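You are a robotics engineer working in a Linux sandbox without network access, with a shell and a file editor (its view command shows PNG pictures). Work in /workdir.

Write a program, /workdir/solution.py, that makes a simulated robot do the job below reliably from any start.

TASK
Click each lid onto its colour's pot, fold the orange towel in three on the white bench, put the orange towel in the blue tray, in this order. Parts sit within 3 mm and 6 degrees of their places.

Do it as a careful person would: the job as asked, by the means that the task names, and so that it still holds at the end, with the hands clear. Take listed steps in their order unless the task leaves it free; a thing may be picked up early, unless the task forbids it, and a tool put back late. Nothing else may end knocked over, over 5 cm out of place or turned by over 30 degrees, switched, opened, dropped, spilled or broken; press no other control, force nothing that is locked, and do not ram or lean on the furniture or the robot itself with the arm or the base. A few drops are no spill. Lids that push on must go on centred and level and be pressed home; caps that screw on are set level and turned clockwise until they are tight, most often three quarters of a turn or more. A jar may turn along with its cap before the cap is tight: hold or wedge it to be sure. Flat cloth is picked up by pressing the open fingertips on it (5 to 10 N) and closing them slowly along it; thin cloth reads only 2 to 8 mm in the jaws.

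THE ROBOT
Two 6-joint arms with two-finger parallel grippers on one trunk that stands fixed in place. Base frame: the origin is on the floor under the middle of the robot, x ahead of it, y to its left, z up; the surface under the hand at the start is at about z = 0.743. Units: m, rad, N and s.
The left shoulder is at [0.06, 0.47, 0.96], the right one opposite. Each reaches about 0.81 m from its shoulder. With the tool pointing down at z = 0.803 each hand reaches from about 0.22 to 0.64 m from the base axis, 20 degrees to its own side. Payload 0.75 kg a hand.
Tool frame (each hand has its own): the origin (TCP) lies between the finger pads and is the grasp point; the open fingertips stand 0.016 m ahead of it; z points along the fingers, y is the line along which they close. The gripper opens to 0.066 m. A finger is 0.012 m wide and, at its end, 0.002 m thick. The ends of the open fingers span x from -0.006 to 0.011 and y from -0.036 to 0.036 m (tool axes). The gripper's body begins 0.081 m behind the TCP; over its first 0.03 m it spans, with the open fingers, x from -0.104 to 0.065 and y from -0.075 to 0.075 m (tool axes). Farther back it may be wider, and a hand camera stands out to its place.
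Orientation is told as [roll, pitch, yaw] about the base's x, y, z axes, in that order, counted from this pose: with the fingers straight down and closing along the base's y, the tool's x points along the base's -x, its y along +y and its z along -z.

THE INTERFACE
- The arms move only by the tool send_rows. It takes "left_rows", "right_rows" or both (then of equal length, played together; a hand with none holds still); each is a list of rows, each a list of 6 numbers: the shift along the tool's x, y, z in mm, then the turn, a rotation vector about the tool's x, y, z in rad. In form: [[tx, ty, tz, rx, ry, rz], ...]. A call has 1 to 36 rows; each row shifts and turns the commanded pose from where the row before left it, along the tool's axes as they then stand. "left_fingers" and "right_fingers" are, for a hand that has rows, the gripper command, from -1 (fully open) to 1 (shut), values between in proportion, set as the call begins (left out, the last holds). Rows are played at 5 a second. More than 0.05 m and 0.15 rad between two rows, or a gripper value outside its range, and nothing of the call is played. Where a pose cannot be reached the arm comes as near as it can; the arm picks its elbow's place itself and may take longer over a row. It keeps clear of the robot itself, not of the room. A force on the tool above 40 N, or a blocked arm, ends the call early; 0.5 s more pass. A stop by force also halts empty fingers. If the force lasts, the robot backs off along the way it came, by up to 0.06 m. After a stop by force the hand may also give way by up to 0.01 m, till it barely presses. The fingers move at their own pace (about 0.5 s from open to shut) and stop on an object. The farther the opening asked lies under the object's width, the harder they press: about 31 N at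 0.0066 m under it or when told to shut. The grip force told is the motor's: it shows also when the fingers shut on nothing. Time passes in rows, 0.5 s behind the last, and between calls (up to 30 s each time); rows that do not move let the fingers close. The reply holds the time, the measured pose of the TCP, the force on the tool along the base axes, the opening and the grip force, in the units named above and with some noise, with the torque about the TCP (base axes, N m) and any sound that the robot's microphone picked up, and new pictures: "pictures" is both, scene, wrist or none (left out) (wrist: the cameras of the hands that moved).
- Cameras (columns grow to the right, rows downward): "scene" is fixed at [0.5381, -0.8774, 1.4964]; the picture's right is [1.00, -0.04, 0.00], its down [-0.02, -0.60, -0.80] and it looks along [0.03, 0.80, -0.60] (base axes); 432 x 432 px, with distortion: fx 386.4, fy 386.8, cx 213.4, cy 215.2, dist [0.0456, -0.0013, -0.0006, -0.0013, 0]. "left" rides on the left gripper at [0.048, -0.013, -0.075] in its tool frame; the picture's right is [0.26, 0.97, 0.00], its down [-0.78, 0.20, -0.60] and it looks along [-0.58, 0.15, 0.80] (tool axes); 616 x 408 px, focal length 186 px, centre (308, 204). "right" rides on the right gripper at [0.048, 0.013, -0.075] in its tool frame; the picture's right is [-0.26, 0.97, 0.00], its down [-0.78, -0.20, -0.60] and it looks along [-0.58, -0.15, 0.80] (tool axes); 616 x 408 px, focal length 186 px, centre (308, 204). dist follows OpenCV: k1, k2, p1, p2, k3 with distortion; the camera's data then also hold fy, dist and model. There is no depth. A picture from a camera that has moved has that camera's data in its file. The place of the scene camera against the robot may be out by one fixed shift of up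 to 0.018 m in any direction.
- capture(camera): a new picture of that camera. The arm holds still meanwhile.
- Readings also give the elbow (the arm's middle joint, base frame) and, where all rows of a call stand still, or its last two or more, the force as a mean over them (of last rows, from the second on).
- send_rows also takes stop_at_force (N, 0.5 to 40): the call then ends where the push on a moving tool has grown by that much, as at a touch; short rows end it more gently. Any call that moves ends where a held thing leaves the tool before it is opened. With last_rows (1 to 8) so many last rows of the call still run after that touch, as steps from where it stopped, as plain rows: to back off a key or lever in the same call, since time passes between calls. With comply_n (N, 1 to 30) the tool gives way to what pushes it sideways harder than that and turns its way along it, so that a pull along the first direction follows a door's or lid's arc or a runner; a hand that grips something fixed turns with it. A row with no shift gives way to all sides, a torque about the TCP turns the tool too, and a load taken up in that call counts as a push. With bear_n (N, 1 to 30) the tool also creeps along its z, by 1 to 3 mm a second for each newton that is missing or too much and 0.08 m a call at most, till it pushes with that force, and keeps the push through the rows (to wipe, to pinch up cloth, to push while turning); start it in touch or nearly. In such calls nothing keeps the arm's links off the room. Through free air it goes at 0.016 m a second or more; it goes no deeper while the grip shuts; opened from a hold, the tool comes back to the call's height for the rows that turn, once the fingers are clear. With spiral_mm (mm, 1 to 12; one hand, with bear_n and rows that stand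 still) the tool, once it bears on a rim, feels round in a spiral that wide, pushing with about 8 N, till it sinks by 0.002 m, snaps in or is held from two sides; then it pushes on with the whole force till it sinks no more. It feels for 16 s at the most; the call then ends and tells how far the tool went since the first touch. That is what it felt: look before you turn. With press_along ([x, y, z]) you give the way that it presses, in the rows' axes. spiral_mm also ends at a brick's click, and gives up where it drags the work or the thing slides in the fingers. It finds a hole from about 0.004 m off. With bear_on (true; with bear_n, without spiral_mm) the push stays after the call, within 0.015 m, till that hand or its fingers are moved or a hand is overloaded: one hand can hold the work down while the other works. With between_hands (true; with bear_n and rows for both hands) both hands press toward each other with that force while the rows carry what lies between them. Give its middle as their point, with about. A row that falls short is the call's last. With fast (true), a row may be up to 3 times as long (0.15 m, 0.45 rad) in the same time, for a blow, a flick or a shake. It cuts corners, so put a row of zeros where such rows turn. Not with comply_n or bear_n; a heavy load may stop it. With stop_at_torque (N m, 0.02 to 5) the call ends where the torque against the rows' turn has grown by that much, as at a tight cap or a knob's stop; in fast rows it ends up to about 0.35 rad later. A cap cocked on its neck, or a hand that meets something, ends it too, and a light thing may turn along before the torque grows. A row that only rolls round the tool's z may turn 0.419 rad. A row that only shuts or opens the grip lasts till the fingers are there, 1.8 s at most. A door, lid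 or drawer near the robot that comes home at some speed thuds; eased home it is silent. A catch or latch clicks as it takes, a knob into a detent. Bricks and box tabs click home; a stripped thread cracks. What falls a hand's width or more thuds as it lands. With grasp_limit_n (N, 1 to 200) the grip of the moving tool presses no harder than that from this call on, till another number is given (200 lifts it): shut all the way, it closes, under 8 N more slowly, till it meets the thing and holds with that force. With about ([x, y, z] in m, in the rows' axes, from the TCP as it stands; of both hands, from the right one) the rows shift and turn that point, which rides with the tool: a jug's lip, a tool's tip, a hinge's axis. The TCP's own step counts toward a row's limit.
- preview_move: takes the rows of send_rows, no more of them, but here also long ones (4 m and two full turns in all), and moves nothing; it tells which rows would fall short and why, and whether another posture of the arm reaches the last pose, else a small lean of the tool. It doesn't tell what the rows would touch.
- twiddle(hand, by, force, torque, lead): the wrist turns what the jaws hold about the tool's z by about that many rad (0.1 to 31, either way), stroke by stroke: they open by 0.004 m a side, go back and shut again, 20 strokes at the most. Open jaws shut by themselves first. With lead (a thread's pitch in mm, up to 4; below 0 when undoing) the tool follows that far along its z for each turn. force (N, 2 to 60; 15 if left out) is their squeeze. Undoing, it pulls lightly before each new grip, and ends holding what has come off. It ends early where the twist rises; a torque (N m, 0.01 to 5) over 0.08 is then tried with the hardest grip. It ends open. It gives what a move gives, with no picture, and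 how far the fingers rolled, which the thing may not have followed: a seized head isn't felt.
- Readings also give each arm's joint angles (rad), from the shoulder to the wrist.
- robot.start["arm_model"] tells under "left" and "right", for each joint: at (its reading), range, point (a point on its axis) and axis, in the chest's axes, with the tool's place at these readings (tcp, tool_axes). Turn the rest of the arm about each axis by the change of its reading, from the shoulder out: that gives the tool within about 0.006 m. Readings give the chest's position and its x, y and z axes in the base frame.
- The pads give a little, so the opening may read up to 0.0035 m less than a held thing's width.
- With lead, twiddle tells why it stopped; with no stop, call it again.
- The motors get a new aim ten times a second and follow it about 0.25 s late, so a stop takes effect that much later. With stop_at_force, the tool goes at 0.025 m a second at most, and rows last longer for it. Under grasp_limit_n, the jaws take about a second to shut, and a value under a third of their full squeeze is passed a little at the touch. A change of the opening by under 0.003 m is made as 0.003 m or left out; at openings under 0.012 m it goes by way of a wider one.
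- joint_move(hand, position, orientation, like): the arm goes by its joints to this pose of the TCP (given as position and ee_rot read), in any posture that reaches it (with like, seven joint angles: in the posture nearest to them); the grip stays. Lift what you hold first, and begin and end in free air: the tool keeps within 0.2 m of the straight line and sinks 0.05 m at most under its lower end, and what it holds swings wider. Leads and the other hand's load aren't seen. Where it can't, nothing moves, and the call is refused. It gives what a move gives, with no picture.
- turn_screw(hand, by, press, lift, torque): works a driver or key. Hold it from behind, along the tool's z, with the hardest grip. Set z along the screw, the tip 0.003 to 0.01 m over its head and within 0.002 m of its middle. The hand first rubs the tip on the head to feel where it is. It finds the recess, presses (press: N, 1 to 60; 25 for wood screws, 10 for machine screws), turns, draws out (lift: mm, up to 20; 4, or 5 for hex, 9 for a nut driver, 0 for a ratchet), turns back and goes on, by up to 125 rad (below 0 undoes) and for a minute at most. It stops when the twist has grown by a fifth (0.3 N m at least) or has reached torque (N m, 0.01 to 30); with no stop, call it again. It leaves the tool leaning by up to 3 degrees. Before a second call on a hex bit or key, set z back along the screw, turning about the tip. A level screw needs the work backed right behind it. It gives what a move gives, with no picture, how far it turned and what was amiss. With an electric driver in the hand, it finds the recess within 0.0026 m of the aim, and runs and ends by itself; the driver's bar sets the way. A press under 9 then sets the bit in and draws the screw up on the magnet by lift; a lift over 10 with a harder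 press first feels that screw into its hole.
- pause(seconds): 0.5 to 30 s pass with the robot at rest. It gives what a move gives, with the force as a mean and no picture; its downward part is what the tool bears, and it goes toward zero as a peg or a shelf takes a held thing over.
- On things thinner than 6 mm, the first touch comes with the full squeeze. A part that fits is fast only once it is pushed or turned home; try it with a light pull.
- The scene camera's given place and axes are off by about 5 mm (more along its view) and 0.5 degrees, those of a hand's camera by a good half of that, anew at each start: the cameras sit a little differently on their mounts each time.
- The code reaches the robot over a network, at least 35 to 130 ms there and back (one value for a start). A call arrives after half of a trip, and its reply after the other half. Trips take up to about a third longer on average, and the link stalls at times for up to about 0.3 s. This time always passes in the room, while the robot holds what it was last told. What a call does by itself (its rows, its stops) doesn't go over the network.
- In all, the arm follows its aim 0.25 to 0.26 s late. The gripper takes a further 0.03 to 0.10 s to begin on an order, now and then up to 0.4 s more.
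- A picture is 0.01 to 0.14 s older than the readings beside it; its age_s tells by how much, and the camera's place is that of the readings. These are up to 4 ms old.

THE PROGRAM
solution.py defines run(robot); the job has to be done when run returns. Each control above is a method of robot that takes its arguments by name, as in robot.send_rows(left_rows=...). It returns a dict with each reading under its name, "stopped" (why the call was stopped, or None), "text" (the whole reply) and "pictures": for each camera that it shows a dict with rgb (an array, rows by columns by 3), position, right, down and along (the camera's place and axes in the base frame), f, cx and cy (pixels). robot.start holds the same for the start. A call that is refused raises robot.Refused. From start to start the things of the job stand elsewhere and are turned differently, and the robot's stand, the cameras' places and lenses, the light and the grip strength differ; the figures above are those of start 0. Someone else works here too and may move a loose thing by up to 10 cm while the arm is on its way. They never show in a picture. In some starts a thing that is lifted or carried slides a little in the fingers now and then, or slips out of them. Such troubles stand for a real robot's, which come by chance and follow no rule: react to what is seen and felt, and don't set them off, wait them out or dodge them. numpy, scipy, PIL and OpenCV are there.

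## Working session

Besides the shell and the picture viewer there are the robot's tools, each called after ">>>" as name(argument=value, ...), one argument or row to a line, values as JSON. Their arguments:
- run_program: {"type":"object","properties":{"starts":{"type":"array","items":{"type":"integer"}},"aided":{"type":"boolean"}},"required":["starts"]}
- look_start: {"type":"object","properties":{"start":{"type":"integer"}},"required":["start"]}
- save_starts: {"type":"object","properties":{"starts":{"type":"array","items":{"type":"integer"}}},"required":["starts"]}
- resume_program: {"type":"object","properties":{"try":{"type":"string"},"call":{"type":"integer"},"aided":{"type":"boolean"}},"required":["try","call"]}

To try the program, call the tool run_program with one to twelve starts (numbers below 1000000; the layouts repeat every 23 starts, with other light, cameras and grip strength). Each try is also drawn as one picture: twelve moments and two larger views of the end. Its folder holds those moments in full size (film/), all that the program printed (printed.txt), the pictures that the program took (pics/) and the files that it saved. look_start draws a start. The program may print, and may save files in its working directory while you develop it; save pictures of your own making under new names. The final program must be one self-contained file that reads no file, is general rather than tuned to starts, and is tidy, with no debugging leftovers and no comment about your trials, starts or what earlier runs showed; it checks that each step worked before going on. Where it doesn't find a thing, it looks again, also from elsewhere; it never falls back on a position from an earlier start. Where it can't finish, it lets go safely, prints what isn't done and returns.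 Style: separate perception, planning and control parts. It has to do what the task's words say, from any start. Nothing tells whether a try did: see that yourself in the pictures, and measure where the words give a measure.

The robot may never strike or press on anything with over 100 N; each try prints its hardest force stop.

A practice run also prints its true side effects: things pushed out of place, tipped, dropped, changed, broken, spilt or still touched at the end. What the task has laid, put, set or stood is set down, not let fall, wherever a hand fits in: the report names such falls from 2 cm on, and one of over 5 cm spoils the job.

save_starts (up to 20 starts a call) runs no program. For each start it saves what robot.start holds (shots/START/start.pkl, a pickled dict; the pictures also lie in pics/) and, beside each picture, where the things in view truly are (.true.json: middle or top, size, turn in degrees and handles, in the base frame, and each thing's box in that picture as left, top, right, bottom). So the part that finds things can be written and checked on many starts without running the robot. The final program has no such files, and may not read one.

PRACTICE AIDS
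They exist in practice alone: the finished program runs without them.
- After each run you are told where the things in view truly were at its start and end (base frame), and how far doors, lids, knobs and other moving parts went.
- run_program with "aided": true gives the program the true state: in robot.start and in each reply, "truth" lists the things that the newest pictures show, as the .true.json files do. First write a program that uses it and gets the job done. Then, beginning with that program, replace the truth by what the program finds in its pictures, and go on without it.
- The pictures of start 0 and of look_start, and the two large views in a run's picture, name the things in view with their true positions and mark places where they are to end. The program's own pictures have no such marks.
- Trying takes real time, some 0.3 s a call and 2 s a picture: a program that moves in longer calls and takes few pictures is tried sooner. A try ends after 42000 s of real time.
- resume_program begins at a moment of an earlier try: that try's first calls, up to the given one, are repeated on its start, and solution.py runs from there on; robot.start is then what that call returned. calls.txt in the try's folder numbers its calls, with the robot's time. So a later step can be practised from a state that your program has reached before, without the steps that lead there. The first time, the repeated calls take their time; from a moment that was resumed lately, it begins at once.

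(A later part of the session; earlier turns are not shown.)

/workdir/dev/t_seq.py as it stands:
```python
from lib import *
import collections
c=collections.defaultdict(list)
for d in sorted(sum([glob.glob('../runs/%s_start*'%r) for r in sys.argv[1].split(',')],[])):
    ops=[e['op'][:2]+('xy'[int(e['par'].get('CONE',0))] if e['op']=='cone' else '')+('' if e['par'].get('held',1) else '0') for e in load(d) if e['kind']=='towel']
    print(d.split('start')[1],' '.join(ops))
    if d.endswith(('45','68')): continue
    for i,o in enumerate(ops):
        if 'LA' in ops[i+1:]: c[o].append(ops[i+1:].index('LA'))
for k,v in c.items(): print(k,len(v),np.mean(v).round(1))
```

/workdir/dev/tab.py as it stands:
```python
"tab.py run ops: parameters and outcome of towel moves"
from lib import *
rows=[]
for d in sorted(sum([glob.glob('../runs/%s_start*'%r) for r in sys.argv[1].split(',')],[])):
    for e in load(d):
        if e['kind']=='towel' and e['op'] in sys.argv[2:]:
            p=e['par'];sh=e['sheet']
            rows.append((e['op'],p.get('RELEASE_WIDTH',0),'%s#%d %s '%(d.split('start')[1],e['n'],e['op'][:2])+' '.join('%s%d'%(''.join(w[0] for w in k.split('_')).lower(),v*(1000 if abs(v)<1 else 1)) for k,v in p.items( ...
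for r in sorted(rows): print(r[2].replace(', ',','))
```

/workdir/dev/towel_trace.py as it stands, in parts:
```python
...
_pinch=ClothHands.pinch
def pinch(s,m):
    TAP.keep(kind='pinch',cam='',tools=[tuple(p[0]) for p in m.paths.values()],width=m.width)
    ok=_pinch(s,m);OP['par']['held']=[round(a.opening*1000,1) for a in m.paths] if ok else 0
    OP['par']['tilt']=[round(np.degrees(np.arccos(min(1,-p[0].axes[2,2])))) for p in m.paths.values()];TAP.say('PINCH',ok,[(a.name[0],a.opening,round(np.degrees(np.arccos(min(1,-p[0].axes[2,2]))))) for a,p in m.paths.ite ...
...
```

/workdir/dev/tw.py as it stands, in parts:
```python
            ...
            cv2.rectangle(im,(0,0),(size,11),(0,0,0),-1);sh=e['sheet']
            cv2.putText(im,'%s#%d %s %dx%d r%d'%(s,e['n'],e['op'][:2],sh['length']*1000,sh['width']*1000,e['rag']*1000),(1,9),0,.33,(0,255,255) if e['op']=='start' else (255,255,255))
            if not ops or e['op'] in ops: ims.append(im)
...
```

>>> run_program(
  starts=[137,114,46,123,102,103,105,106,107,108,109,111],
  aided=true,
)

```text
start 137: the program ran to its end; ended at 1814 s after 833 calls; force stops 0; side effects: none; picture: runs/028_start137/film.png
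truly, at the start (base frame, m): paint pot block middle [0.526, 0.763, 0.759], turned 160.0 degrees; purple pot lid middle [0.262, 0.604, 0.74], turned -96.0 degrees; green pot lid middle [0.304, 0.9, 0.74], turned 125.0 degrees; yellow pot lid middle [0.334, 0.625, 0.74], turned -86.0 degrees; red pot lid middle [0.533, 0.561, 0.74], turned 170.0 degrees; blue pot lid middle [0.327, 0.807, 0.74], turned -20.0 degrees; orange towel middle [0.497, 0.308, 0.751], its own corners [[0.411, 0.38, 0.733], [0.558, 0.379, 0.733], [0.567, 0.301, 0.733], [0.437, 0.186, 0.733]], 26% lying open; white bench top [0.547, 0.371, 0.732], turned -88.0 degrees; blue tray top [0.44, -0.002, 0.736], turned -88.0 degrees; blue tray middle [0.44, -0.002, 0.749], turned -88.0 degrees
truly, at the end (base frame, m): paint pot block middle [0.532, 0.766, 0.759], turned 160.0 degrees; purple pot lid middle [0.564, 0.696, 0.781], turned -105.0 degrees; green pot lid middle [0.461, 0.734, 0.781], turned 95.0 degrees; yellow pot lid middle [0.602, 0.799, 0.781], turned -25.0 degrees; red pot lid middle [0.499, 0.837, 0.781], turned -170.0 degrees; blue pot lid middle [0.532, 0.766, 0.781], turned -40.0 degrees; orange towel middle [0.328, 0.234, 0.739], its own corners [[0.337, 0.345, 0.735], [0.376, 0.138, 0.748], [0.332, 0.3, 0.746], [0.245, 0.4, 0.747]], 45% lying open; white bench top [0.547, 0.371, 0.732], turned -88.0 degrees; blue tray top [0.442, -0.013, 0.736], turned -88.0 degrees; yellow t-shirt middle [0.51, -0.734, 0.734], its own corners (two of the hem, then the upper outer ends) [[0.273, -0.576, 0.734], [0.284, -0.909, 0.734], [0.633, -0.983, 0.735], [0.617, -0.478, 0.735]], the middle of its top edge [0.713, -0.728, 0.733], 100% lying open
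Not done: fold the towel in three and put it in the tray (the towel could not be folded).

start 114: the program crashed; ended at 1057 s after 524 calls; force stops 0; side effects: none; picture: runs/028_start114/film.png
truly, at the start (base frame, m): paint pot block middle [0.578, 0.715, 0.777], turned 160.0 degrees; purple pot lid middle [0.313, 0.555, 0.758], turned -96.0 degrees; green pot lid middle [0.355, 0.851, 0.758], turned 125.0 degrees; yellow pot lid middle [0.385, 0.576, 0.758], turned -86.0 degrees; red pot lid middle [0.585, 0.513, 0.758], turned 170.0 degrees; blue pot lid middle [0.379, 0.759, 0.758], turned -20.0 degrees; orange towel middle [0.548, 0.26, 0.769], its own corners [[0.463, 0.331, 0.75], [0.61, 0.33, 0.75], [0.618, 0.253, 0.75], [0.489, 0.138, 0.75]], 26% lying open; white bench top [0.599, 0.323, 0.75], turned -88.0 degrees; blue tray top [0.491, -0.051, 0.754], turned -88.0 degrees; blue tray middle [0.491, -0.051, 0.767], turned -88.0 degrees
truly, at the end (base frame, m): paint pot block middle [0.578, 0.715, 0.777], turned 159.0 degrees; purple pot lid middle [0.61, 0.644, 0.799], turned -98.0 degrees; green pot lid middle [0.507, 0.683, 0.799], turned 37.0 degrees; yellow pot lid middle [0.649, 0.747, 0.799], turned -37.0 degrees; red pot lid middle [0.546, 0.786, 0.799], turned -176.0 degrees; blue pot lid middle [0.578, 0.715, 0.799], turned -36.0 degrees; orange towel middle [0.506, 0.198, 0.755], its own corners [[0.546, 0.341, 0.766], [0.568, 0.074, 0.756], [0.466, 0.079, 0.752], [0.466, 0.321, 0.758]], 33% lying open; white bench top [0.599, 0.323, 0.75], turned -88.0 degrees; blue tray top [0.495, -0.047, 0.754], turned -89.0 degrees
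Traceback (most recent call last):
  File "solution.py", line 2248, in run
    _run(Tap(robot));TAP.say('END')
    ~~~~^^^^^^^^^^^^
  File "solution.py", line 2132, in run
    steps[0][1](lookout).run()
    ~~~~~~~~~~~~~~~~~~~~~~~~^^
  File "solution.py", line 2020, in run
    self.fold_and_stow()
    ~~~~~~~~~~~~~~~~~~^^
  File "solution.py", line 2037, in fold_and_stow
    self.stow(sheet)
    ~~~~~~~~~^^^^^^^
  File "solution.py", line 2236, in _g
    return _f(s,*a)
  File "solution.py", line 2114, in stow
    if self.hands.pinch(move, 0.0 if self.hands.misses > 1 else SEVERAL_LAYERS):
       ~~~~~~~~~~~~~~~~^^^^^^^^^^^^^^^^^^^^^^^^^^^^^^^^^^^^^^^^^^^^^^^^^^^^^^^^
TypeError: pinch() takes 2 positional arguments but 3 were given

start 46: the program crashed; ended at 994 s after 468 calls; force stops 0; side effects: none; picture: runs/028_start46/film.png
truly, at the start (base frame, m): paint pot block middle [0.593, 0.523, 0.757], turned -75.0 degrees; purple pot lid middle [0.416, 0.462, 0.738], turned -50.0 degrees; green pot lid middle [0.327, 0.465, 0.738], turned -26.0 degrees; yellow pot lid middle [0.294, 0.317, 0.738], turned -70.0 degrees; red pot lid middle [0.44, 0.262, 0.738], turned -49.0 degrees; blue pot lid middle [0.326, 0.645, 0.738], turned -100.0 degrees; orange towel middle [0.41, 0.078, 0.751], its own corners [[0.346, 0.13, 0.731], [0.428, 0.164, 0.757], [0.502, 0.103, 0.731], [0.349, -0.019, 0.731]], 22% lying open; white bench top [0.574, 0.157, 0.73], turned -89.0 degrees; blue tray top [0.46, -0.215, 0.734], turned -89.0 degrees; blue tray middle [0.46, -0.215, 0.748], turned -89.0 degrees
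truly, at the end (base frame, m): paint pot block middle [0.597, 0.522, 0.757], turned -74.0 degrees; purple pot lid middle [0.634, 0.59, 0.779], turned -37.0 degrees; green pot lid middle [0.665, 0.485, 0.779], turned 22.0 degrees; yellow pot lid middle [0.529, 0.56, 0.779], turned -25.0 degrees; red pot lid middle [0.559, 0.454, 0.779], turned -22.0 degrees; blue pot lid middle [0.597, 0.522, 0.779], turned -122.0 degrees; orange towel middle [0.467, 0.129, 0.735], its own corners [[0.507, 0.273, 0.763], [0.538, 0.011, 0.74], [0.45, -0.031, 0.731], [0.427, 0.239, 0.732]], 36% lying open; white bench top [0.574, 0.157, 0.73], turned -89.0 degrees; blue tray top [0.46, -0.215, 0.734], turned -89.0 degrees; blue tray middle [0.46, -0.215, 0.748], turned -89.0 degrees
Traceback (most recent call last):
  File "solution.py", line 2248, in run
    _run(Tap(robot));TAP.say('END')
    ~~~~^^^^^^^^^^^^
  File "solution.py", line 2132, in run
    steps[0][1](lookout).run()
    ~~~~~~~~~~~~~~~~~~~~~~~~^^
  File "solution.py", line 2020, in run
    self.fold_and_stow()
    ~~~~~~~~~~~~~~~~~~^^
  File "solution.py", line 2037, in fold_and_stow
    self.stow(sheet)
    ~~~~~~~~~^^^^^^^
  File "solution.py", line 2236, in _g
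    return _f(s,*a)
  File "solution.py", line 2114, in stow
    if self.hands.pinch(move, 0.0 if self.hands.misses > 1 else SEVERAL_LAYERS):
       ~~~~~~~~~~~~~~~~^^^^^^^^^^^^^^^^^^^^^^^^^^^^^^^^^^^^^^^^^^^^^^^^^^^^^^^^
TypeError: pinch() takes 2 positional arguments but 3 were given

start 123: the program crashed; ended at 570 s after 310 calls; force stops 0; side effects: none; picture: runs/028_start123/film.png
truly, at the start (base frame, m): paint pot block middle [0.637, 0.267, 0.775], turned -135.0 degrees; purple pot lid middle [0.498, 0.462, 0.756], turned -156.0 degrees; green pot lid middle [0.395, 0.451, 0.756], turned 72.0 degrees; yellow pot lid middle [0.407, 0.343, 0.756], turned -32.0 degrees; red pot lid middle [0.416, 0.175, 0.756], turned 88.0 degrees; blue pot lid middle [0.3, 0.323, 0.756], turned -46.0 degrees; orange towel middle [0.523, 0.07, 0.769], its own corners [[0.44, 0.087, 0.749], [0.505, 0.152, 0.775], [0.621, 0.097, 0.749], [0.505, -0.061, 0.751]], 25% lying open; white bench top [0.578, 0.048, 0.748], turned -92.0 degrees; blue tray top [0.447, -0.318, 0.752], turned -92.0 degrees; blue tray middle [0.447, -0.318, 0.766], turned -92.0 degrees
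truly, at the end (base frame, m): paint pot block middle [0.636, 0.269, 0.775], turned -135.0 degrees; purple pot lid middle [0.713, 0.269, 0.798], turned -124.0 degrees; green pot lid middle [0.636, 0.191, 0.798], turned 4.0 degrees; yellow pot lid middle [0.635, 0.346, 0.798], turned -23.0 degrees; red pot lid middle [0.558, 0.268, 0.798], turned 111.0 degrees; blue pot lid middle [0.636, 0.269, 0.798], turned -4.0 degrees; orange towel middle [0.466, -0.017, 0.753], its own corners [[0.528, 0.111, 0.763], [0.506, -0.159, 0.757], [0.406, -0.154, 0.756], [0.439, 0.112, 0.763]], 34% lying open; white bench top [0.578, 0.048, 0.748], turned -92.0 degrees; blue tray top [0.447, -0.318, 0.752], turned -92.0 degrees; blue tray middle [0.447, -0.318, 0.766], turned -92.0 degrees
Traceback (most recent call last):
  File "solution.py", line 2248, in run
    _run(Tap(robot));TAP.say('END')
    ~~~~^^^^^^^^^^^^
  File "solution.py", line 2132, in run
    steps[0][1](lookout).run()
    ~~~~~~~~~~~~~~~~~~~~~~~~^^
  File "solution.py", line 2020, in run
    self.fold_and_stow()
    ~~~~~~~~~~~~~~~~~~^^
  File "solution.py", line 2037, in fold_and_stow
    self.stow(sheet)
    ~~~~~~~~~^^^^^^^
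  File "solution.py", line 2236, in _g
    return _f(s,*a)
  File "solution.py", line 2114, in stow
    if self.hands.pinch(move, 0.0 if self.hands.misses > 1 else SEVERAL_LAYERS):
       ~~~~~~~~~~~~~~~~^^^^^^^^^^^^^^^^^^^^^^^^^^^^^^^^^^^^^^^^^^^^^^^^^^^^^^^^
TypeError: pinch() takes 2 positional arguments but 3 were given

start 102: the program crashed; ended at 324 s after 218 calls; force stops 0; side effects: none; picture: runs/028_start102/film.png
truly, at the start (base frame, m): paint pot block middle [0.61, 0.273, 0.757], turned -174.0 degrees; purple pot lid middle [0.315, 0.451, 0.738], turned 136.0 degrees; green pot lid middle [0.437, 0.494, 0.738], turned -144.0 degrees; yellow pot lid middle [0.318, 0.134, 0.738], turned -15.0 degrees; red pot lid middle [0.41, 0.238, 0.738], turned 157.0 degrees; blue pot lid middle [0.291, 0.295, 0.738], turned 137.0 degrees; orange towel middle [0.462, -0.019, 0.75], its own corners [[0.37, -0.014, 0.731], [0.481, 0.078, 0.731], [0.536, 0.016, 0.731], [0.443, -0.166, 0.733]], 28% lying open; white bench top [0.571, 0.039, 0.73], turned -92.0 degrees; blue tray top [0.435, -0.326, 0.734], turned -92.0 degrees; blue tray middle [0.435, -0.326, 0.748], turned -92.0 degrees
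truly, at the end (base frame, m): paint pot block middle [0.617, 0.27, 0.757], turned -173.0 degrees; purple pot lid middle [0.678, 0.222, 0.78], turned 162.0 degrees; green pot lid middle [0.569, 0.209, 0.78], turned -174.0 degrees; yellow pot lid middle [0.664, 0.331, 0.78], turned 25.0 degrees; red pot lid middle [0.555, 0.318, 0.78], turned 174.0 degrees; blue pot lid middle [0.617, 0.27, 0.78], turned 154.0 degrees; orange towel middle [0.451, -0.033, 0.735], its own corners [[0.392, -0.17, 0.739], [0.418, 0.121, 0.733], [0.501, 0.113, 0.736], [0.503, -0.164, 0.75]], 35% lying open; white bench top [0.571, 0.039, 0.73], turned -92.0 degrees; blue tray top [0.435, -0.326, 0.734], turned -92.0 degrees; blue tray middle [0.435, -0.326, 0.748], turned -92.0 degrees
Traceback (most recent call last):
  File "solution.py", line 2248, in run
    _run(Tap(robot));TAP.say('END')
    ~~~~^^^^^^^^^^^^
  File "solution.py", line 2132, in run
    steps[0][1](lookout).run()
    ~~~~~~~~~~~~~~~~~~~~~~~~^^
  File "solution.py", line 2020, in run
    self.fold_and_stow()
    ~~~~~~~~~~~~~~~~~~^^
  File "solution.py", line 2037, in fold_and_stow
    self.stow(sheet)
    ~~~~~~~~~^^^^^^^
  File "solution.py", line 2236, in _g
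    return _f(s,*a)
  File "solution.py", line 2114, in stow
    if self.hands.pinch(move, 0.0 if self.hands.misses > 1 else SEVERAL_LAYERS):
       ~~~~~~~~~~~~~~~~^^^^^^^^^^^^^^^^^^^^^^^^^^^^^^^^^^^^^^^^^^^^^^^^^^^^^^^^
TypeError: pinch() takes 2 positional arguments but 3 were given

start 103: the program crashed; ended at 786 s after 393 calls; force stops 0; side effects: none; picture: runs/028_start103/film.png
truly, at the start (base frame, m): paint pot block middle [0.645, 0.419, 0.768], turned -58.0 degrees; purple pot lid middle [0.35, 0.256, 0.749], turned 99.0 degrees; green pot lid middle [0.466, 0.391, 0.749], turned 35.0 degrees; yellow pot lid middle [0.386, 0.491, 0.749], turned 94.0 degrees; red pot lid middle [0.522, 0.12, 0.749], turned 18.0 degrees; blue pot lid middle [0.428, 0.272, 0.749], turned 86.0 degrees; orange towel middle [0.503, -0.055, 0.76], its own corners [[0.409, -0.039, 0.742], [0.475, 0.02, 0.76], [0.58, -0.021, 0.741], [0.466, -0.206, 0.766]], 26% lying open; white bench top [0.574, -0.013, 0.741], turned -97.0 degrees; blue tray top [0.412, -0.367, 0.745], turned -97.0 degrees; blue tray middle [0.412, -0.367, 0.758], turned -97.0 degrees
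truly, at the end (base frame, m): paint pot block middle [0.654, 0.418, 0.768], turned -58.0 degrees; purple pot lid middle [0.671, 0.494, 0.79], turned 138.0 degrees; green pot lid middle [0.729, 0.4, 0.79], turned 85.0 degrees; yellow pot lid middle [0.578, 0.436, 0.79], turned 86.0 degrees; red pot lid middle [0.636, 0.342, 0.79], turned 43.0 degrees; blue pot lid middle [0.654, 0.418, 0.79], turned 112.0 degrees; orange towel middle [0.461, -0.002, 0.746], its own corners [[0.439, 0.157, 0.754], [0.407, -0.13, 0.743], [0.511, -0.153, 0.741], [0.541, 0.12, 0.741]], 35% lying open; white bench top [0.574, -0.013, 0.741], turned -97.0 degrees; blue tray top [0.412, -0.367, 0.745], turned -97.0 degrees; blue tray middle [0.412, -0.367, 0.758], turned -97.0 degrees
Traceback (most recent call last):
  File "solution.py", line 2248, in run
    _run(Tap(robot));TAP.say('END')
    ~~~~^^^^^^^^^^^^
  File "solution.py", line 2132, in run
    steps[0][1](lookout).run()
    ~~~~~~~~~~~~~~~~~~~~~~~~^^
  File "solution.py", line 2020, in run
    self.fold_and_stow()
    ~~~~~~~~~~~~~~~~~~^^
  File "solution.py", line 2037, in fold_and_stow
    self.stow(sheet)
    ~~~~~~~~~^^^^^^^
  File "solution.py", line 2236, in _g
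    return _f(s,*a)
  File "solution.py", line 2114, in stow
    if self.hands.pinch(move, 0.0 if self.hands.misses > 1 else SEVERAL_LAYERS):
       ~~~~~~~~~~~~~~~~^^^^^^^^^^^^^^^^^^^^^^^^^^^^^^^^^^^^^^^^^^^^^^^^^^^^^^^^
TypeError: pinch() takes 2 positional arguments but 3 were given

start 105: the program crashed; ended at 1346 s after 624 calls; force stops 0; side effects: none; picture: runs/028_start105/film.png
truly, at the start (base frame, m): paint pot block middle [0.612, 0.447, 0.762], turned 90.0 degrees; purple pot lid middle [0.389, 0.53, 0.743], turned 108.0 degrees; green pot lid middle [0.386, 0.403, 0.743], turned -174.0 degrees; yellow pot lid middle [0.389, 0.633, 0.743], turned -38.0 degrees; red pot lid middle [0.449, 0.264, 0.743], turned -36.0 degrees; blue pot lid middle [0.39, 0.178, 0.743], turned 13.0 degrees; orange towel middle [0.555, 0.093, 0.757], its own corners [[0.452, 0.107, 0.739], [0.526, 0.163, 0.762], [0.636, 0.097, 0.736], [0.511, -0.047, 0.736]], 25% lying open; white bench top [0.593, 0.107, 0.735], turned -96.0 degrees; blue tray top [0.436, -0.249, 0.739], turned -96.0 degrees; blue tray middle [0.436, -0.249, 0.752], turned -96.0 degrees
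truly, at the end (base frame, m): paint pot block middle [0.617, 0.447, 0.762], turned 90.0 degrees; purple pot lid middle [0.562, 0.391, 0.784], turned 92.0 degrees; green pot lid middle [0.561, 0.501, 0.784], turned -159.0 degrees; yellow pot lid middle [0.672, 0.392, 0.784], turned -73.0 degrees; red pot lid middle [0.671, 0.502, 0.784], turned 6.0 degrees; blue pot lid middle [0.617, 0.447, 0.784], turned 51.0 degrees; orange towel middle [0.483, 0.089, 0.739], its own corners [[0.539, -0.057, 0.743], [0.53, 0.216, 0.762], [0.431, 0.226, 0.748], [0.444, -0.055, 0.738]], 36% lying open; white bench top [0.593, 0.107, 0.735], turned -96.0 degrees; blue tray top [0.437, -0.252, 0.739], turned -95.0 degrees; blue tray middle [0.437, -0.252, 0.752], turned -95.0 degrees
Traceback (most recent call last):
  File "solution.py", line 2248, in run
    _run(Tap(robot));TAP.say('END')
    ~~~~^^^^^^^^^^^^
  File "solution.py", line 2132, in run
    steps[0][1](lookout).run()
    ~~~~~~~~~~~~~~~~~~~~~~~~^^
  File "solution.py", line 2020, in run
    self.fold_and_stow()
    ~~~~~~~~~~~~~~~~~~^^
  File "solution.py", line 2037, in fold_and_stow
    self.stow(sheet)
    ~~~~~~~~~^^^^^^^
  File "solution.py", line 2236, in _g
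    return _f(s,*a)
  File "solution.py", line 2114, in stow
    if self.hands.pinch(move, 0.0 if self.hands.misses > 1 else SEVERAL_LAYERS):
       ~~~~~~~~~~~~~~~~^^^^^^^^^^^^^^^^^^^^^^^^^^^^^^^^^^^^^^^^^^^^^^^^^^^^^^^^
TypeError: pinch() takes 2 positional arguments but 3 were given

start 106: the program crashed; ended at 552 s after 327 calls; force stops 0; side effects: none; picture: runs/028_start106/film.png
truly, at the start (base frame, m): paint pot block middle [0.617, 0.424, 0.763], turned 118.0 degrees; purple pot lid middle [0.427, 0.362, 0.744], turned -164.0 degrees; green pot lid middle [0.313, 0.559, 0.744], turned 63.0 degrees; yellow pot lid middle [0.278, 0.185, 0.744], turned 43.0 degrees; red pot lid middle [0.495, 0.213, 0.744], turned 28.0 degrees; blue pot lid middle [0.33, 0.27, 0.744], turned 6.0 degrees; orange towel middle [0.448, 0.033, 0.754], its own corners [[0.365, 0.039, 0.737], [0.481, 0.131, 0.737], [0.535, 0.06, 0.737], [0.418, -0.109, 0.737]], 28% lying open; white bench top [0.565, 0.056, 0.736], turned -90.0 degrees; blue tray top [0.442, -0.313, 0.74], turned -90.0 degrees; blue tray middle [0.442, -0.313, 0.753], turned -90.0 degrees
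truly, at the end (base frame, m): paint pot block middle [0.631, 0.423, 0.763], turned 118.0 degrees; purple pot lid middle [0.609, 0.348, 0.785], turned -139.0 degrees; green pot lid middle [0.557, 0.445, 0.785], turned 41.0 degrees; yellow pot lid middle [0.706, 0.4, 0.785], turned 140.0 degrees; red pot lid middle [0.654, 0.497, 0.785], turned 63.0 degrees; blue pot lid middle [0.631, 0.423, 0.785], turned 39.0 degrees; orange towel middle [0.461, -0.004, 0.741], its own corners [[0.525, -0.136, 0.753], [0.503, 0.126, 0.759], [0.406, 0.144, 0.746], [0.422, -0.117, 0.75]], 34% lying open; white bench top [0.565, 0.056, 0.736], turned -90.0 degrees; blue tray top [0.442, -0.313, 0.74], turned -90.0 degrees; blue tray middle [0.442, -0.313, 0.753], turned -90.0 degrees
Traceback (most recent call last):
  File "solution.py", line 2248, in run
    _run(Tap(robot));TAP.say('END')
    ~~~~^^^^^^^^^^^^
  File "solution.py", line 2132, in run
    steps[0][1](lookout).run()
    ~~~~~~~~~~~~~~~~~~~~~~~~^^
  File "solution.py", line 2020, in run
    self.fold_and_stow()
    ~~~~~~~~~~~~~~~~~~^^
  File "solution.py", line 2037, in fold_and_stow
    self.stow(sheet)
    ~~~~~~~~~^^^^^^^
  File "solution.py", line 2236, in _g
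    return _f(s,*a)
  File "solution.py", line 2114, in stow
    if self.hands.pinch(move, 0.0 if self.hands.misses > 1 else SEVERAL_LAYERS):
       ~~~~~~~~~~~~~~~~^^^^^^^^^^^^^^^^^^^^^^^^^^^^^^^^^^^^^^^^^^^^^^^^^^^^^^^^
TypeError: pinch() takes 2 positional arguments but 3 were given

start 107: the program crashed; ended at 336 s after 219 calls; force stops 0; side effects: none; picture: runs/028_start107/film.png
truly, at the start (base frame, m): paint pot block middle [0.657, 0.446, 0.766], turned -88.0 degrees; purple pot lid middle [0.557, 0.283, 0.747], turned 43.0 degrees; green pot lid middle [0.521, 0.55, 0.747], turned -170.0 degrees; yellow pot lid middle [0.612, 0.195, 0.747], turned -163.0 degrees; red pot lid middle [0.412, 0.204, 0.747], turned 180.0 degrees; blue pot lid middle [0.368, 0.639, 0.747], turned -126.0 degrees; orange towel middle [0.471, 0.035, 0.759], its own corners [[0.375, 0.087, 0.752], [0.536, 0.104, 0.74], [0.551, 0.035, 0.74], [0.406, -0.088, 0.742]], 28% lying open; white bench top [0.592, 0.067, 0.739], turned -95.0 degrees; blue tray top [0.437, -0.29, 0.743], turned -95.0 degrees; blue tray middle [0.437, -0.29, 0.756], turned -95.0 degrees
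truly, at the end (base frame, m): paint pot block middle [0.662, 0.445, 0.766], turned -87.0 degrees; purple pot lid middle [0.713, 0.503, 0.788], turned 69.0 degrees; green pot lid middle [0.72, 0.393, 0.788], turned -159.0 degrees; yellow pot lid middle [0.604, 0.497, 0.788], turned -132.0 degrees; red pot lid middle [0.61, 0.387, 0.788], turned -152.0 degrees; blue pot lid middle [0.662, 0.445, 0.788], turned 131.0 degrees; orange towel middle [0.488, 0.042, 0.743], its own corners [[0.431, -0.097, 0.751], [0.468, 0.171, 0.741], [0.544, 0.183, 0.753], [0.541, -0.094, 0.754]], 35% lying open; white bench top [0.592, 0.067, 0.739], turned -95.0 degrees; blue tray top [0.437, -0.29, 0.743], turned -95.0 degrees
Traceback (most recent call last):
  File "solution.py", line 2248, in run
    _run(Tap(robot));TAP.say('END')
    ~~~~^^^^^^^^^^^^
  File "solution.py", line 2132, in run
    steps[0][1](lookout).run()
    ~~~~~~~~~~~~~~~~~~~~~~~~^^
  File "solution.py", line 2020, in run
    self.fold_and_stow()
    ~~~~~~~~~~~~~~~~~~^^
  File "solution.py", line 2037, in fold_and_stow
    self.stow(sheet)
    ~~~~~~~~~^^^^^^^
  File "solution.py", line 2236, in _g
    return _f(s,*a)
  File "solution.py", line 2114, in stow
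    if self.hands.pinch(move, 0.0 if self.hands.misses > 1 else SEVERAL_LAYERS):
       ~~~~~~~~~~~~~~~~^^^^^^^^^^^^^^^^^^^^^^^^^^^^^^^^^^^^^^^^^^^^^^^^^^^^^^^^
TypeError: pinch() takes 2 positional arguments but 3 were given

start 108: the program crashed; ended at 917 s after 466 calls; force stops 0; side effects: none; picture: runs/028_start108/film.png
truly, at the start (base frame, m): paint pot block middle [0.665, 0.34, 0.763], turned 72.0 degrees; purple pot lid middle [0.447, 0.333, 0.744], turned -172.0 degrees; green pot lid middle [0.376, 0.488, 0.744], turned -89.0 degrees; yellow pot lid middle [0.305, 0.178, 0.744], turned -7.0 degrees; red pot lid middle [0.439, 0.205, 0.744], turned 40.0 degrees; blue pot lid middle [0.461, 0.461, 0.744], turned 88.0 degrees; orange towel middle [0.433, 0.044, 0.755], its own corners [[0.346, 0.049, 0.737], [0.46, 0.143, 0.737], [0.52, 0.077, 0.737], [0.426, -0.099, 0.739]], 29% lying open; white bench top [0.584, 0.079, 0.736], turned -92.0 degrees; blue tray top [0.453, -0.287, 0.74], turned -92.0 degrees; blue tray middle [0.453, -0.287, 0.754], turned -92.0 degrees
truly, at the end (base frame, m): paint pot block middle [0.666, 0.34, 0.763], turned 76.0 degrees; purple pot lid middle [0.599, 0.3, 0.785], turned -166.0 degrees; green pot lid middle [0.626, 0.407, 0.785], turned -95.0 degrees; yellow pot lid middle [0.706, 0.273, 0.785], turned -15.0 degrees; red pot lid middle [0.733, 0.38, 0.785], turned 91.0 degrees; blue pot lid middle [0.666, 0.34, 0.785], turned 82.0 degrees; orange towel middle [0.488, 0.058, 0.742], its own corners [[0.548, 0.197, 0.77], [0.527, -0.068, 0.741], [0.435, -0.086, 0.761], [0.473, 0.161, 0.742]], 32% lying open; white bench top [0.584, 0.079, 0.736], turned -92.0 degrees; blue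 tray top [0.453, -0.287, 0.74], turned -92.0 degrees; blue tray middle [0.453, -0.287, 0.754], turned -92.0 degrees
Traceback (most recent call last):
  File "solution.py", line 2248, in run
    _run(Tap(robot));TAP.say('END')
    ~~~~^^^^^^^^^^^^
  File "solution.py", line 2132, in run
    steps[0][1](lookout).run()
    ~~~~~~~~~~~~~~~~~~~~~~~~^^
  File "solution.py", line 2020, in run
    self.fold_and_stow()
    ~~~~~~~~~~~~~~~~~~^^
  File "solution.py", line 2037, in fold_and_stow
    self.stow(sheet)
    ~~~~~~~~~^^^^^^^
  File "solution.py", line 2236, in _g
    return _f(s,*a)
  File "solution.py", line 2114, in stow
    if self.hands.pinch(move, 0.0 if self.hands.misses > 1 else SEVERAL_LAYERS):
       ~~~~~~~~~~~~~~~~^^^^^^^^^^^^^^^^^^^^^^^^^^^^^^^^^^^^^^^^^^^^^^^^^^^^^^^^
TypeError: pinch() takes 2 positional arguments but 3 were given

start 109: the program crashed; ended at 515 s after 285 calls; force stops 0; side effects: none; picture: runs/028_start109/film.png
truly, at the start (base frame, m): paint pot block middle [0.634, 0.457, 0.759], turned -110.0 degrees; purple pot lid middle [0.487, 0.587, 0.74], turned -149.0 degrees; green pot lid middle [0.352, 0.141, 0.74], turned 144.0 degrees; yellow pot lid middle [0.555, 0.301, 0.74], turned -118.0 degrees; red pot lid middle [0.316, 0.473, 0.74], turned 7.0 degrees; blue pot lid middle [0.383, 0.362, 0.74], turned -23.0 degrees; orange towel middle [0.468, 0.051, 0.75], its own corners [[0.375, 0.087, 0.733], [0.514, 0.142, 0.733], [0.546, 0.079, 0.733], [0.403, -0.088, 0.735]], 29% lying open; white bench top [0.582, 0.085, 0.732], turned -95.0 degrees; blue tray top [0.431, -0.273, 0.736], turned -95.0 degrees; blue tray middle [0.431, -0.273, 0.75], turned -95.0 degrees
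truly, at the end (base frame, m): paint pot block middle [0.636, 0.458, 0.759], turned -111.0 degrees; purple pot lid middle [0.707, 0.49, 0.781], turned -154.0 degrees; green pot lid middle [0.668, 0.387, 0.781], turned -178.0 degrees; yellow pot lid middle [0.604, 0.528, 0.781], turned -94.0 degrees; red pot lid middle [0.565, 0.425, 0.781], turned 0.0 degrees; blue pot lid middle [0.636, 0.458, 0.781], turned -6.0 degrees; orange towel middle [0.463, 0.055, 0.737], its own corners [[0.408, -0.073, 0.758], [0.442, 0.195, 0.734], [0.547, 0.187, 0.743], [0.512, -0.067, 0.744]], 34% lying open; white bench top [0.582, 0.085, 0.732], turned -95.0 degrees; blue tray top [0.431, -0.273, 0.736], turned -95.0 degrees; blue tray middle [0.431, -0.273, 0.75], turned -95.0 degrees
Traceback (most recent call last):
  File "solution.py", line 2248, in run
    _run(Tap(robot));TAP.say('END')
    ~~~~^^^^^^^^^^^^
  File "solution.py", line 2132, in run
    steps[0][1](lookout).run()
    ~~~~~~~~~~~~~~~~~~~~~~~~^^
  File "solution.py", line 2020, in run
    self.fold_and_stow()
    ~~~~~~~~~~~~~~~~~~^^
  File "solution.py", line 2037, in fold_and_stow
    self.stow(sheet)
    ~~~~~~~~~^^^^^^^
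  File "solution.py", line 2236, in _g
    return _f(s,*a)
  File "solution.py", line 2114, in stow
    if self.hands.pinch(move, 0.0 if self.hands.misses > 1 else SEVERAL_LAYERS):
       ~~~~~~~~~~~~~~~~^^^^^^^^^^^^^^^^^^^^^^^^^^^^^^^^^^^^^^^^^^^^^^^^^^^^^^^^
TypeError: pinch() takes 2 positional arguments but 3 were given

start 111: the program crashed; ended at 673 s after 366 calls; force stops 0; side effects: none; picture: runs/028_start111/film.png
truly, at the start (base frame, m): paint pot block middle [0.711, 0.432, 0.765], turned 78.0 degrees; purple pot lid middle [0.554, 0.589, 0.746], turned 20.0 degrees; green pot lid middle [0.557, 0.281, 0.746], turned -137.0 degrees; yellow pot lid middle [0.386, 0.393, 0.746], turned -159.0 degrees; red pot lid middle [0.376, 0.521, 0.746], turned 114.0 degrees; blue pot lid middle [0.466, 0.223, 0.746], turned -5.0 degrees; orange towel middle [0.536, 0.088, 0.757], its own corners [[0.435, 0.112, 0.742], [0.56, 0.201, 0.739], [0.63, 0.113, 0.739], [0.525, -0.069, 0.739]], 32% lying open; white bench top [0.603, 0.093, 0.738], turned -95.0 degrees; blue tray top [0.451, -0.265, 0.742], turned -95.0 degrees; blue tray middle [0.451, -0.265, 0.756], turned -95.0 degrees
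truly, at the end (base frame, m): paint pot block middle [0.716, 0.428, 0.765], turned 71.0 degrees; purple pot lid middle [0.646, 0.394, 0.787], turned -13.0 degrees; green pot lid middle [0.682, 0.498, 0.787], turned -122.0 degrees; yellow pot lid middle [0.75, 0.358, 0.787], turned -90.0 degrees; red pot lid middle [0.786, 0.462, 0.787], turned 148.0 degrees; blue pot lid middle [0.716, 0.428, 0.787], turned 47.0 degrees; orange towel middle [0.513, 0.068, 0.743], its own corners [[0.46, 0.191, 0.749], [0.477, -0.061, 0.75], [0.595, -0.058, 0.744], [0.555, 0.207, 0.743]], 34% lying open; white bench top [0.603, 0.093, 0.738], turned -95.0 degrees; blue tray top [0.451, -0.265, 0.742], turned -95.0 degrees
Traceback (most recent call last):
  File "solution.py", line 2248, in run
    _run(Tap(robot));TAP.say('END')
    ~~~~^^^^^^^^^^^^
  File "solution.py", line 2132, in run
    steps[0][1](lookout).run()
    ~~~~~~~~~~~~~~~~~~~~~~~~^^
  File "solution.py", line 2020, in run
    self.fold_and_stow()
    ~~~~~~~~~~~~~~~~~~^^
  File "solution.py", line 2037, in fold_and_stow
    self.stow(sheet)
    ~~~~~~~~~^^^^^^^
  File "solution.py", line 2236, in _g
    return _f(s,*a)
  File "solution.py", line 2114, in stow
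    if self.hands.pinch(move, 0.0 if self.hands.misses > 1 else SEVERAL_LAYERS):
       ~~~~~~~~~~~~~~~~^^^^^^^^^^^^^^^^^^^^^^^^^^^^^^^^^^^^^^^^^^^^^^^^^^^^^^^^
TypeError: pinch() takes 2 positional arguments but 3 were given
```

```bash
cd /workdir && sed -i 's/^def pinch(s,m):/def pinch(s,m,*a):/; s/ok=_pinch(s,m);/ok=_pinch(s,m,*a);/' dev/towel_trace.py && cd dev && python t_seq.py 028 | head -12; python tab.py 028 fold; grep -h "CHECK" ../runs/028_*/log.txt | cut -d' ' -f3- | sort | uniq -c; sed -i "s/e\['op'\]\[:2\],sh/e['op'][:2]+str(e['par'].get('RELEASE_MODE',''))[:1],sh/" tw.py; python tw.py 028 170 8 fold
```

```text
102 st he LA fo
103 st he LA fo he he0 sh cox cox cox di he cox he LA fo
105 st he LA fo he cox cox cox0 cox sh he cox di he LA fo cox cox he LA fo he sh he LA0 LA0 LA LA fo
106 st he LA fo cox he LA fo
107 st he LA fo
108 st he LA fo cox cox cox sh he LA fo he cox cox he LA LA LA fo
109 st he LA0 LA0 sh he LA LA fo
111 st he LA0 LA fo cox he cox sh he LA0 LA fo
114 st sh he sh LA0 he LA fo cox cox di di0 di di sh0 di di0 di sh cox di he LA fo
123 st he LA fo he cox0 cox he LA fo
137 st sh he sh LA LA LA LA fo cox cox di sh he LA0 LA fo cox sh cox sh he LA0 LA LA LA fo cox he sh cox he LA LA fo cox cox sh he LA fo sh
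46 st he sh he he cox he cox sh he LA fo cox cox he cox cox sh he LA fo
102#216 fo rm1 h[2.0,1.8] t[0,12] o[2.0,1.8] z[14,16] > 129x289 r11 top21
103#216 fo rm0 h[2.2,2.2] t[0,12] o[2.2,2.2] z[13,15] > 134x290 r15 top27
103#391 fo rm2 h[1.7,2.0] t[0,12] o[1.7,2.0] z[15,15] > 124x297 r8 top26
105#248 fo rm2 h[2.3,2.0] t[0,12] o[2.3,1.9] z[11,15] > 125x286 r9 top28
105#432 fo rm1 h[1.6,2.3] t[12,0] o[1.6,2.3] z[14,16] > 128x292 r11 top25
105#512 fo rm2 h[2.1,2.1] t[0,12] o[2.1,2.1] z[8,18] > 125x291 r7 top28
105#621 fo rm1 h[1.6,1.9] t[12,0] o[1.6,1.9] z[14,16] > 133x289 r9 top27
106#264 fo rm1 h[1.7,2.3] t[12,0] o[1.7,2.3] z[14,14] > 120x292 r12 top34
106#325 fo rm2 h[1.9,2.9] t[0,12] o[1.9,2.9] z[14,13] > 116x293 r12 top26
107#216 fo rm2 h[1.8,1.4] t[0,12] o[1.8,1.4] z[14,16] > 131x290 r11 top24
108#240 fo rm2 h[2.3,1.8] t[12,0] o[2.3,1.8] z[14,14] > 120x291 r11 top37
108#343 fo rm1 h[2.5,2.2] t[0,12] o[2.9,2.2] z[16,15] > 130x293 r13 top28
108#463 fo rm2 h[1.8,2.3] t[0,12] o[1.8,2.3] z[12,15] > 112x296 r15 top35
109#282 fo rm1 h[1.7,1.9] t[0,12] o[1.7,1.9] z[15,15] > 123x288 r16 top33
111#244 fo rm0 h[2.3,1.8] t[12,0] o[2.3,1.8] z[16,14] > 124x297 r11 top25
111#363 fo rm0 h[2.3,1.8] t[0,12] o[2.3,1.8] z[10,14] > 123x289 r20 top21
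114#274 fo rm1 h[2.1,1.7] t[12,0] o[2.1,1.7] z[17,13] > 127x286 r12 top30
114#513 fo rm0 h[2.3,1.6] t[12,0] o[2.2,1.6] z[14,12] > 127x288 r11 top26
123#221 fo rm1 h[2.0,1.9] t[0,12] o[2.2,1.9] z[13,15] > 123x289 r14 top19
123#308 fo rm1 h[1.9,1.5] t[0,12] o[1.9,1.5] z[15,17] > 126x289 r6 top24
137#310 fo rm2 h[2.2,1.1] t[6,6] o[2.2,1.1] z[13,14] > 139x286 r11 top22
137#435 fo rm1 h[1.9,3.0] t[42,24] o[1.9,3.0] z[14,14] > 122x295 r11 top24
137#592 fo rm2 h[2.2,3.0] t[12,6] o[2.2,3.0] z[15,11] > 111x285 r8 top43
137#719 fo rm2 h[1.9,2.6] t[18,6] o[1.9,2.6] z[14,13] > 121x288 r18 top33
137#799 fo rm1 hNone tNone o[] zNone > 259x285 r17 top17
46#329 fo rm2 h[1.9,1.9] t[12,0] o[1.9,1.9] z[17,14] > 138x287 r5 top20
46#465 fo rm2 h[1.6,1.9] t[12,0] o[1.6,1.9] z[15,13] > 129x293 r8 top34
     10 CHECK 1 False
     27 CHECK 1 True
      9 CHECK 2 False
     17 CHECK 2 True
```

View /workdir/view/a.jpg

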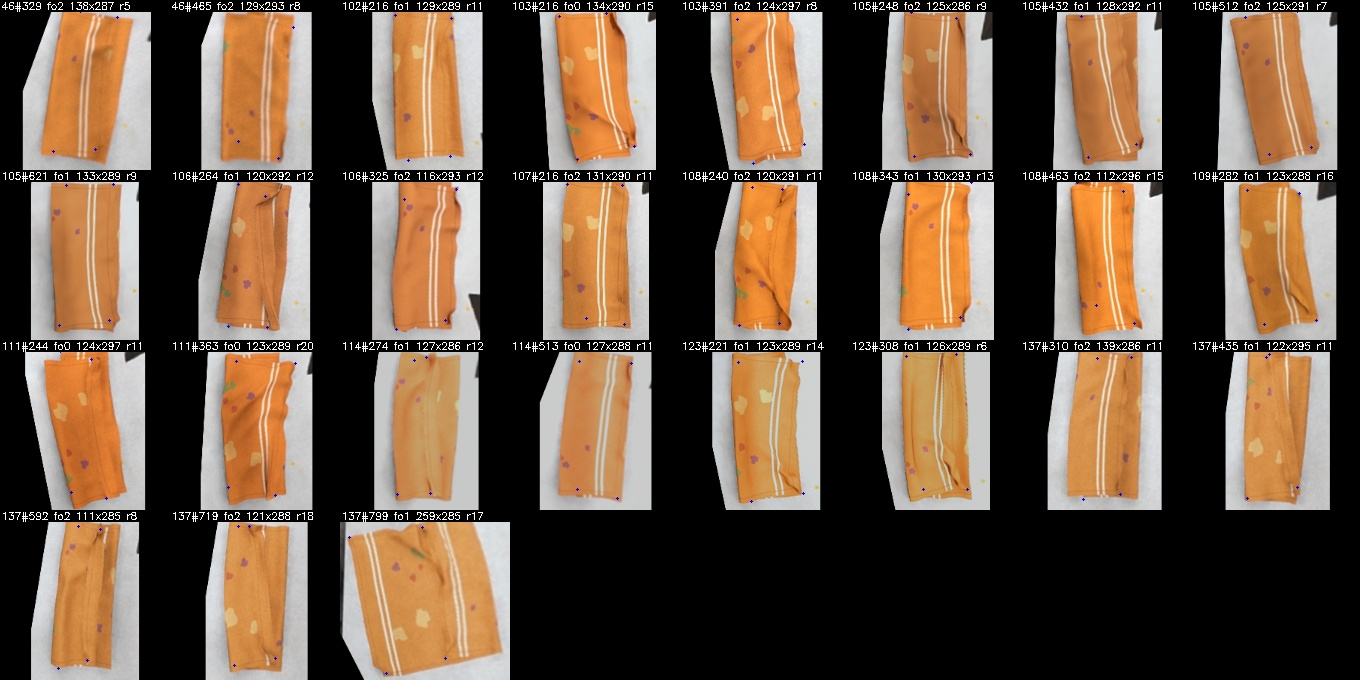

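```bash
cd /workdir; grep "CHECK 2 False" runs/028_*/log.txt | sed 's/runs.028_start//; s/.log.txt:/ /' | cut -d' ' -f1,2 | tr '\n' ';'; echo; grep -h "PINCH False" runs/028_*/log.txt | cut -d' ' -f5- | tr -d " '" | tr '\n' ' '; grep -h "PINCH True" runs/028_*/log.txt | wc -l
```

```text
106 #264;108 #240;111 #244;114 #274;137 #310;137 #435;137 #592;137 #719;46 #329;
[(r,0.0658,30),(l,0.0661,36)] [(l,0.066,18)] [(r,0.066,30),(l,0.0657,24)] [(r,0.066,30),(l,0.0657,18)] [(r,0.0655,0),(l,0.0657,12)] [(r,0.0659,12),(l,0.0655,0)] [(r,0.066,12),(l,0.0658,0)] [(r,0.0655,12),(l,0.066,0)] [(r,0.0658,24),(l,0.066,0)] [(r,0.066,30),(l,0.066,0)] [(l,0.066,0)] [(r,0.066,42),(l,0.0659,0)] [(r,0.066,24)] [(r,0.0655,24),(l,0.0659,6)] [(r,0.0659,24),(l,0.0655,0)] 172
```

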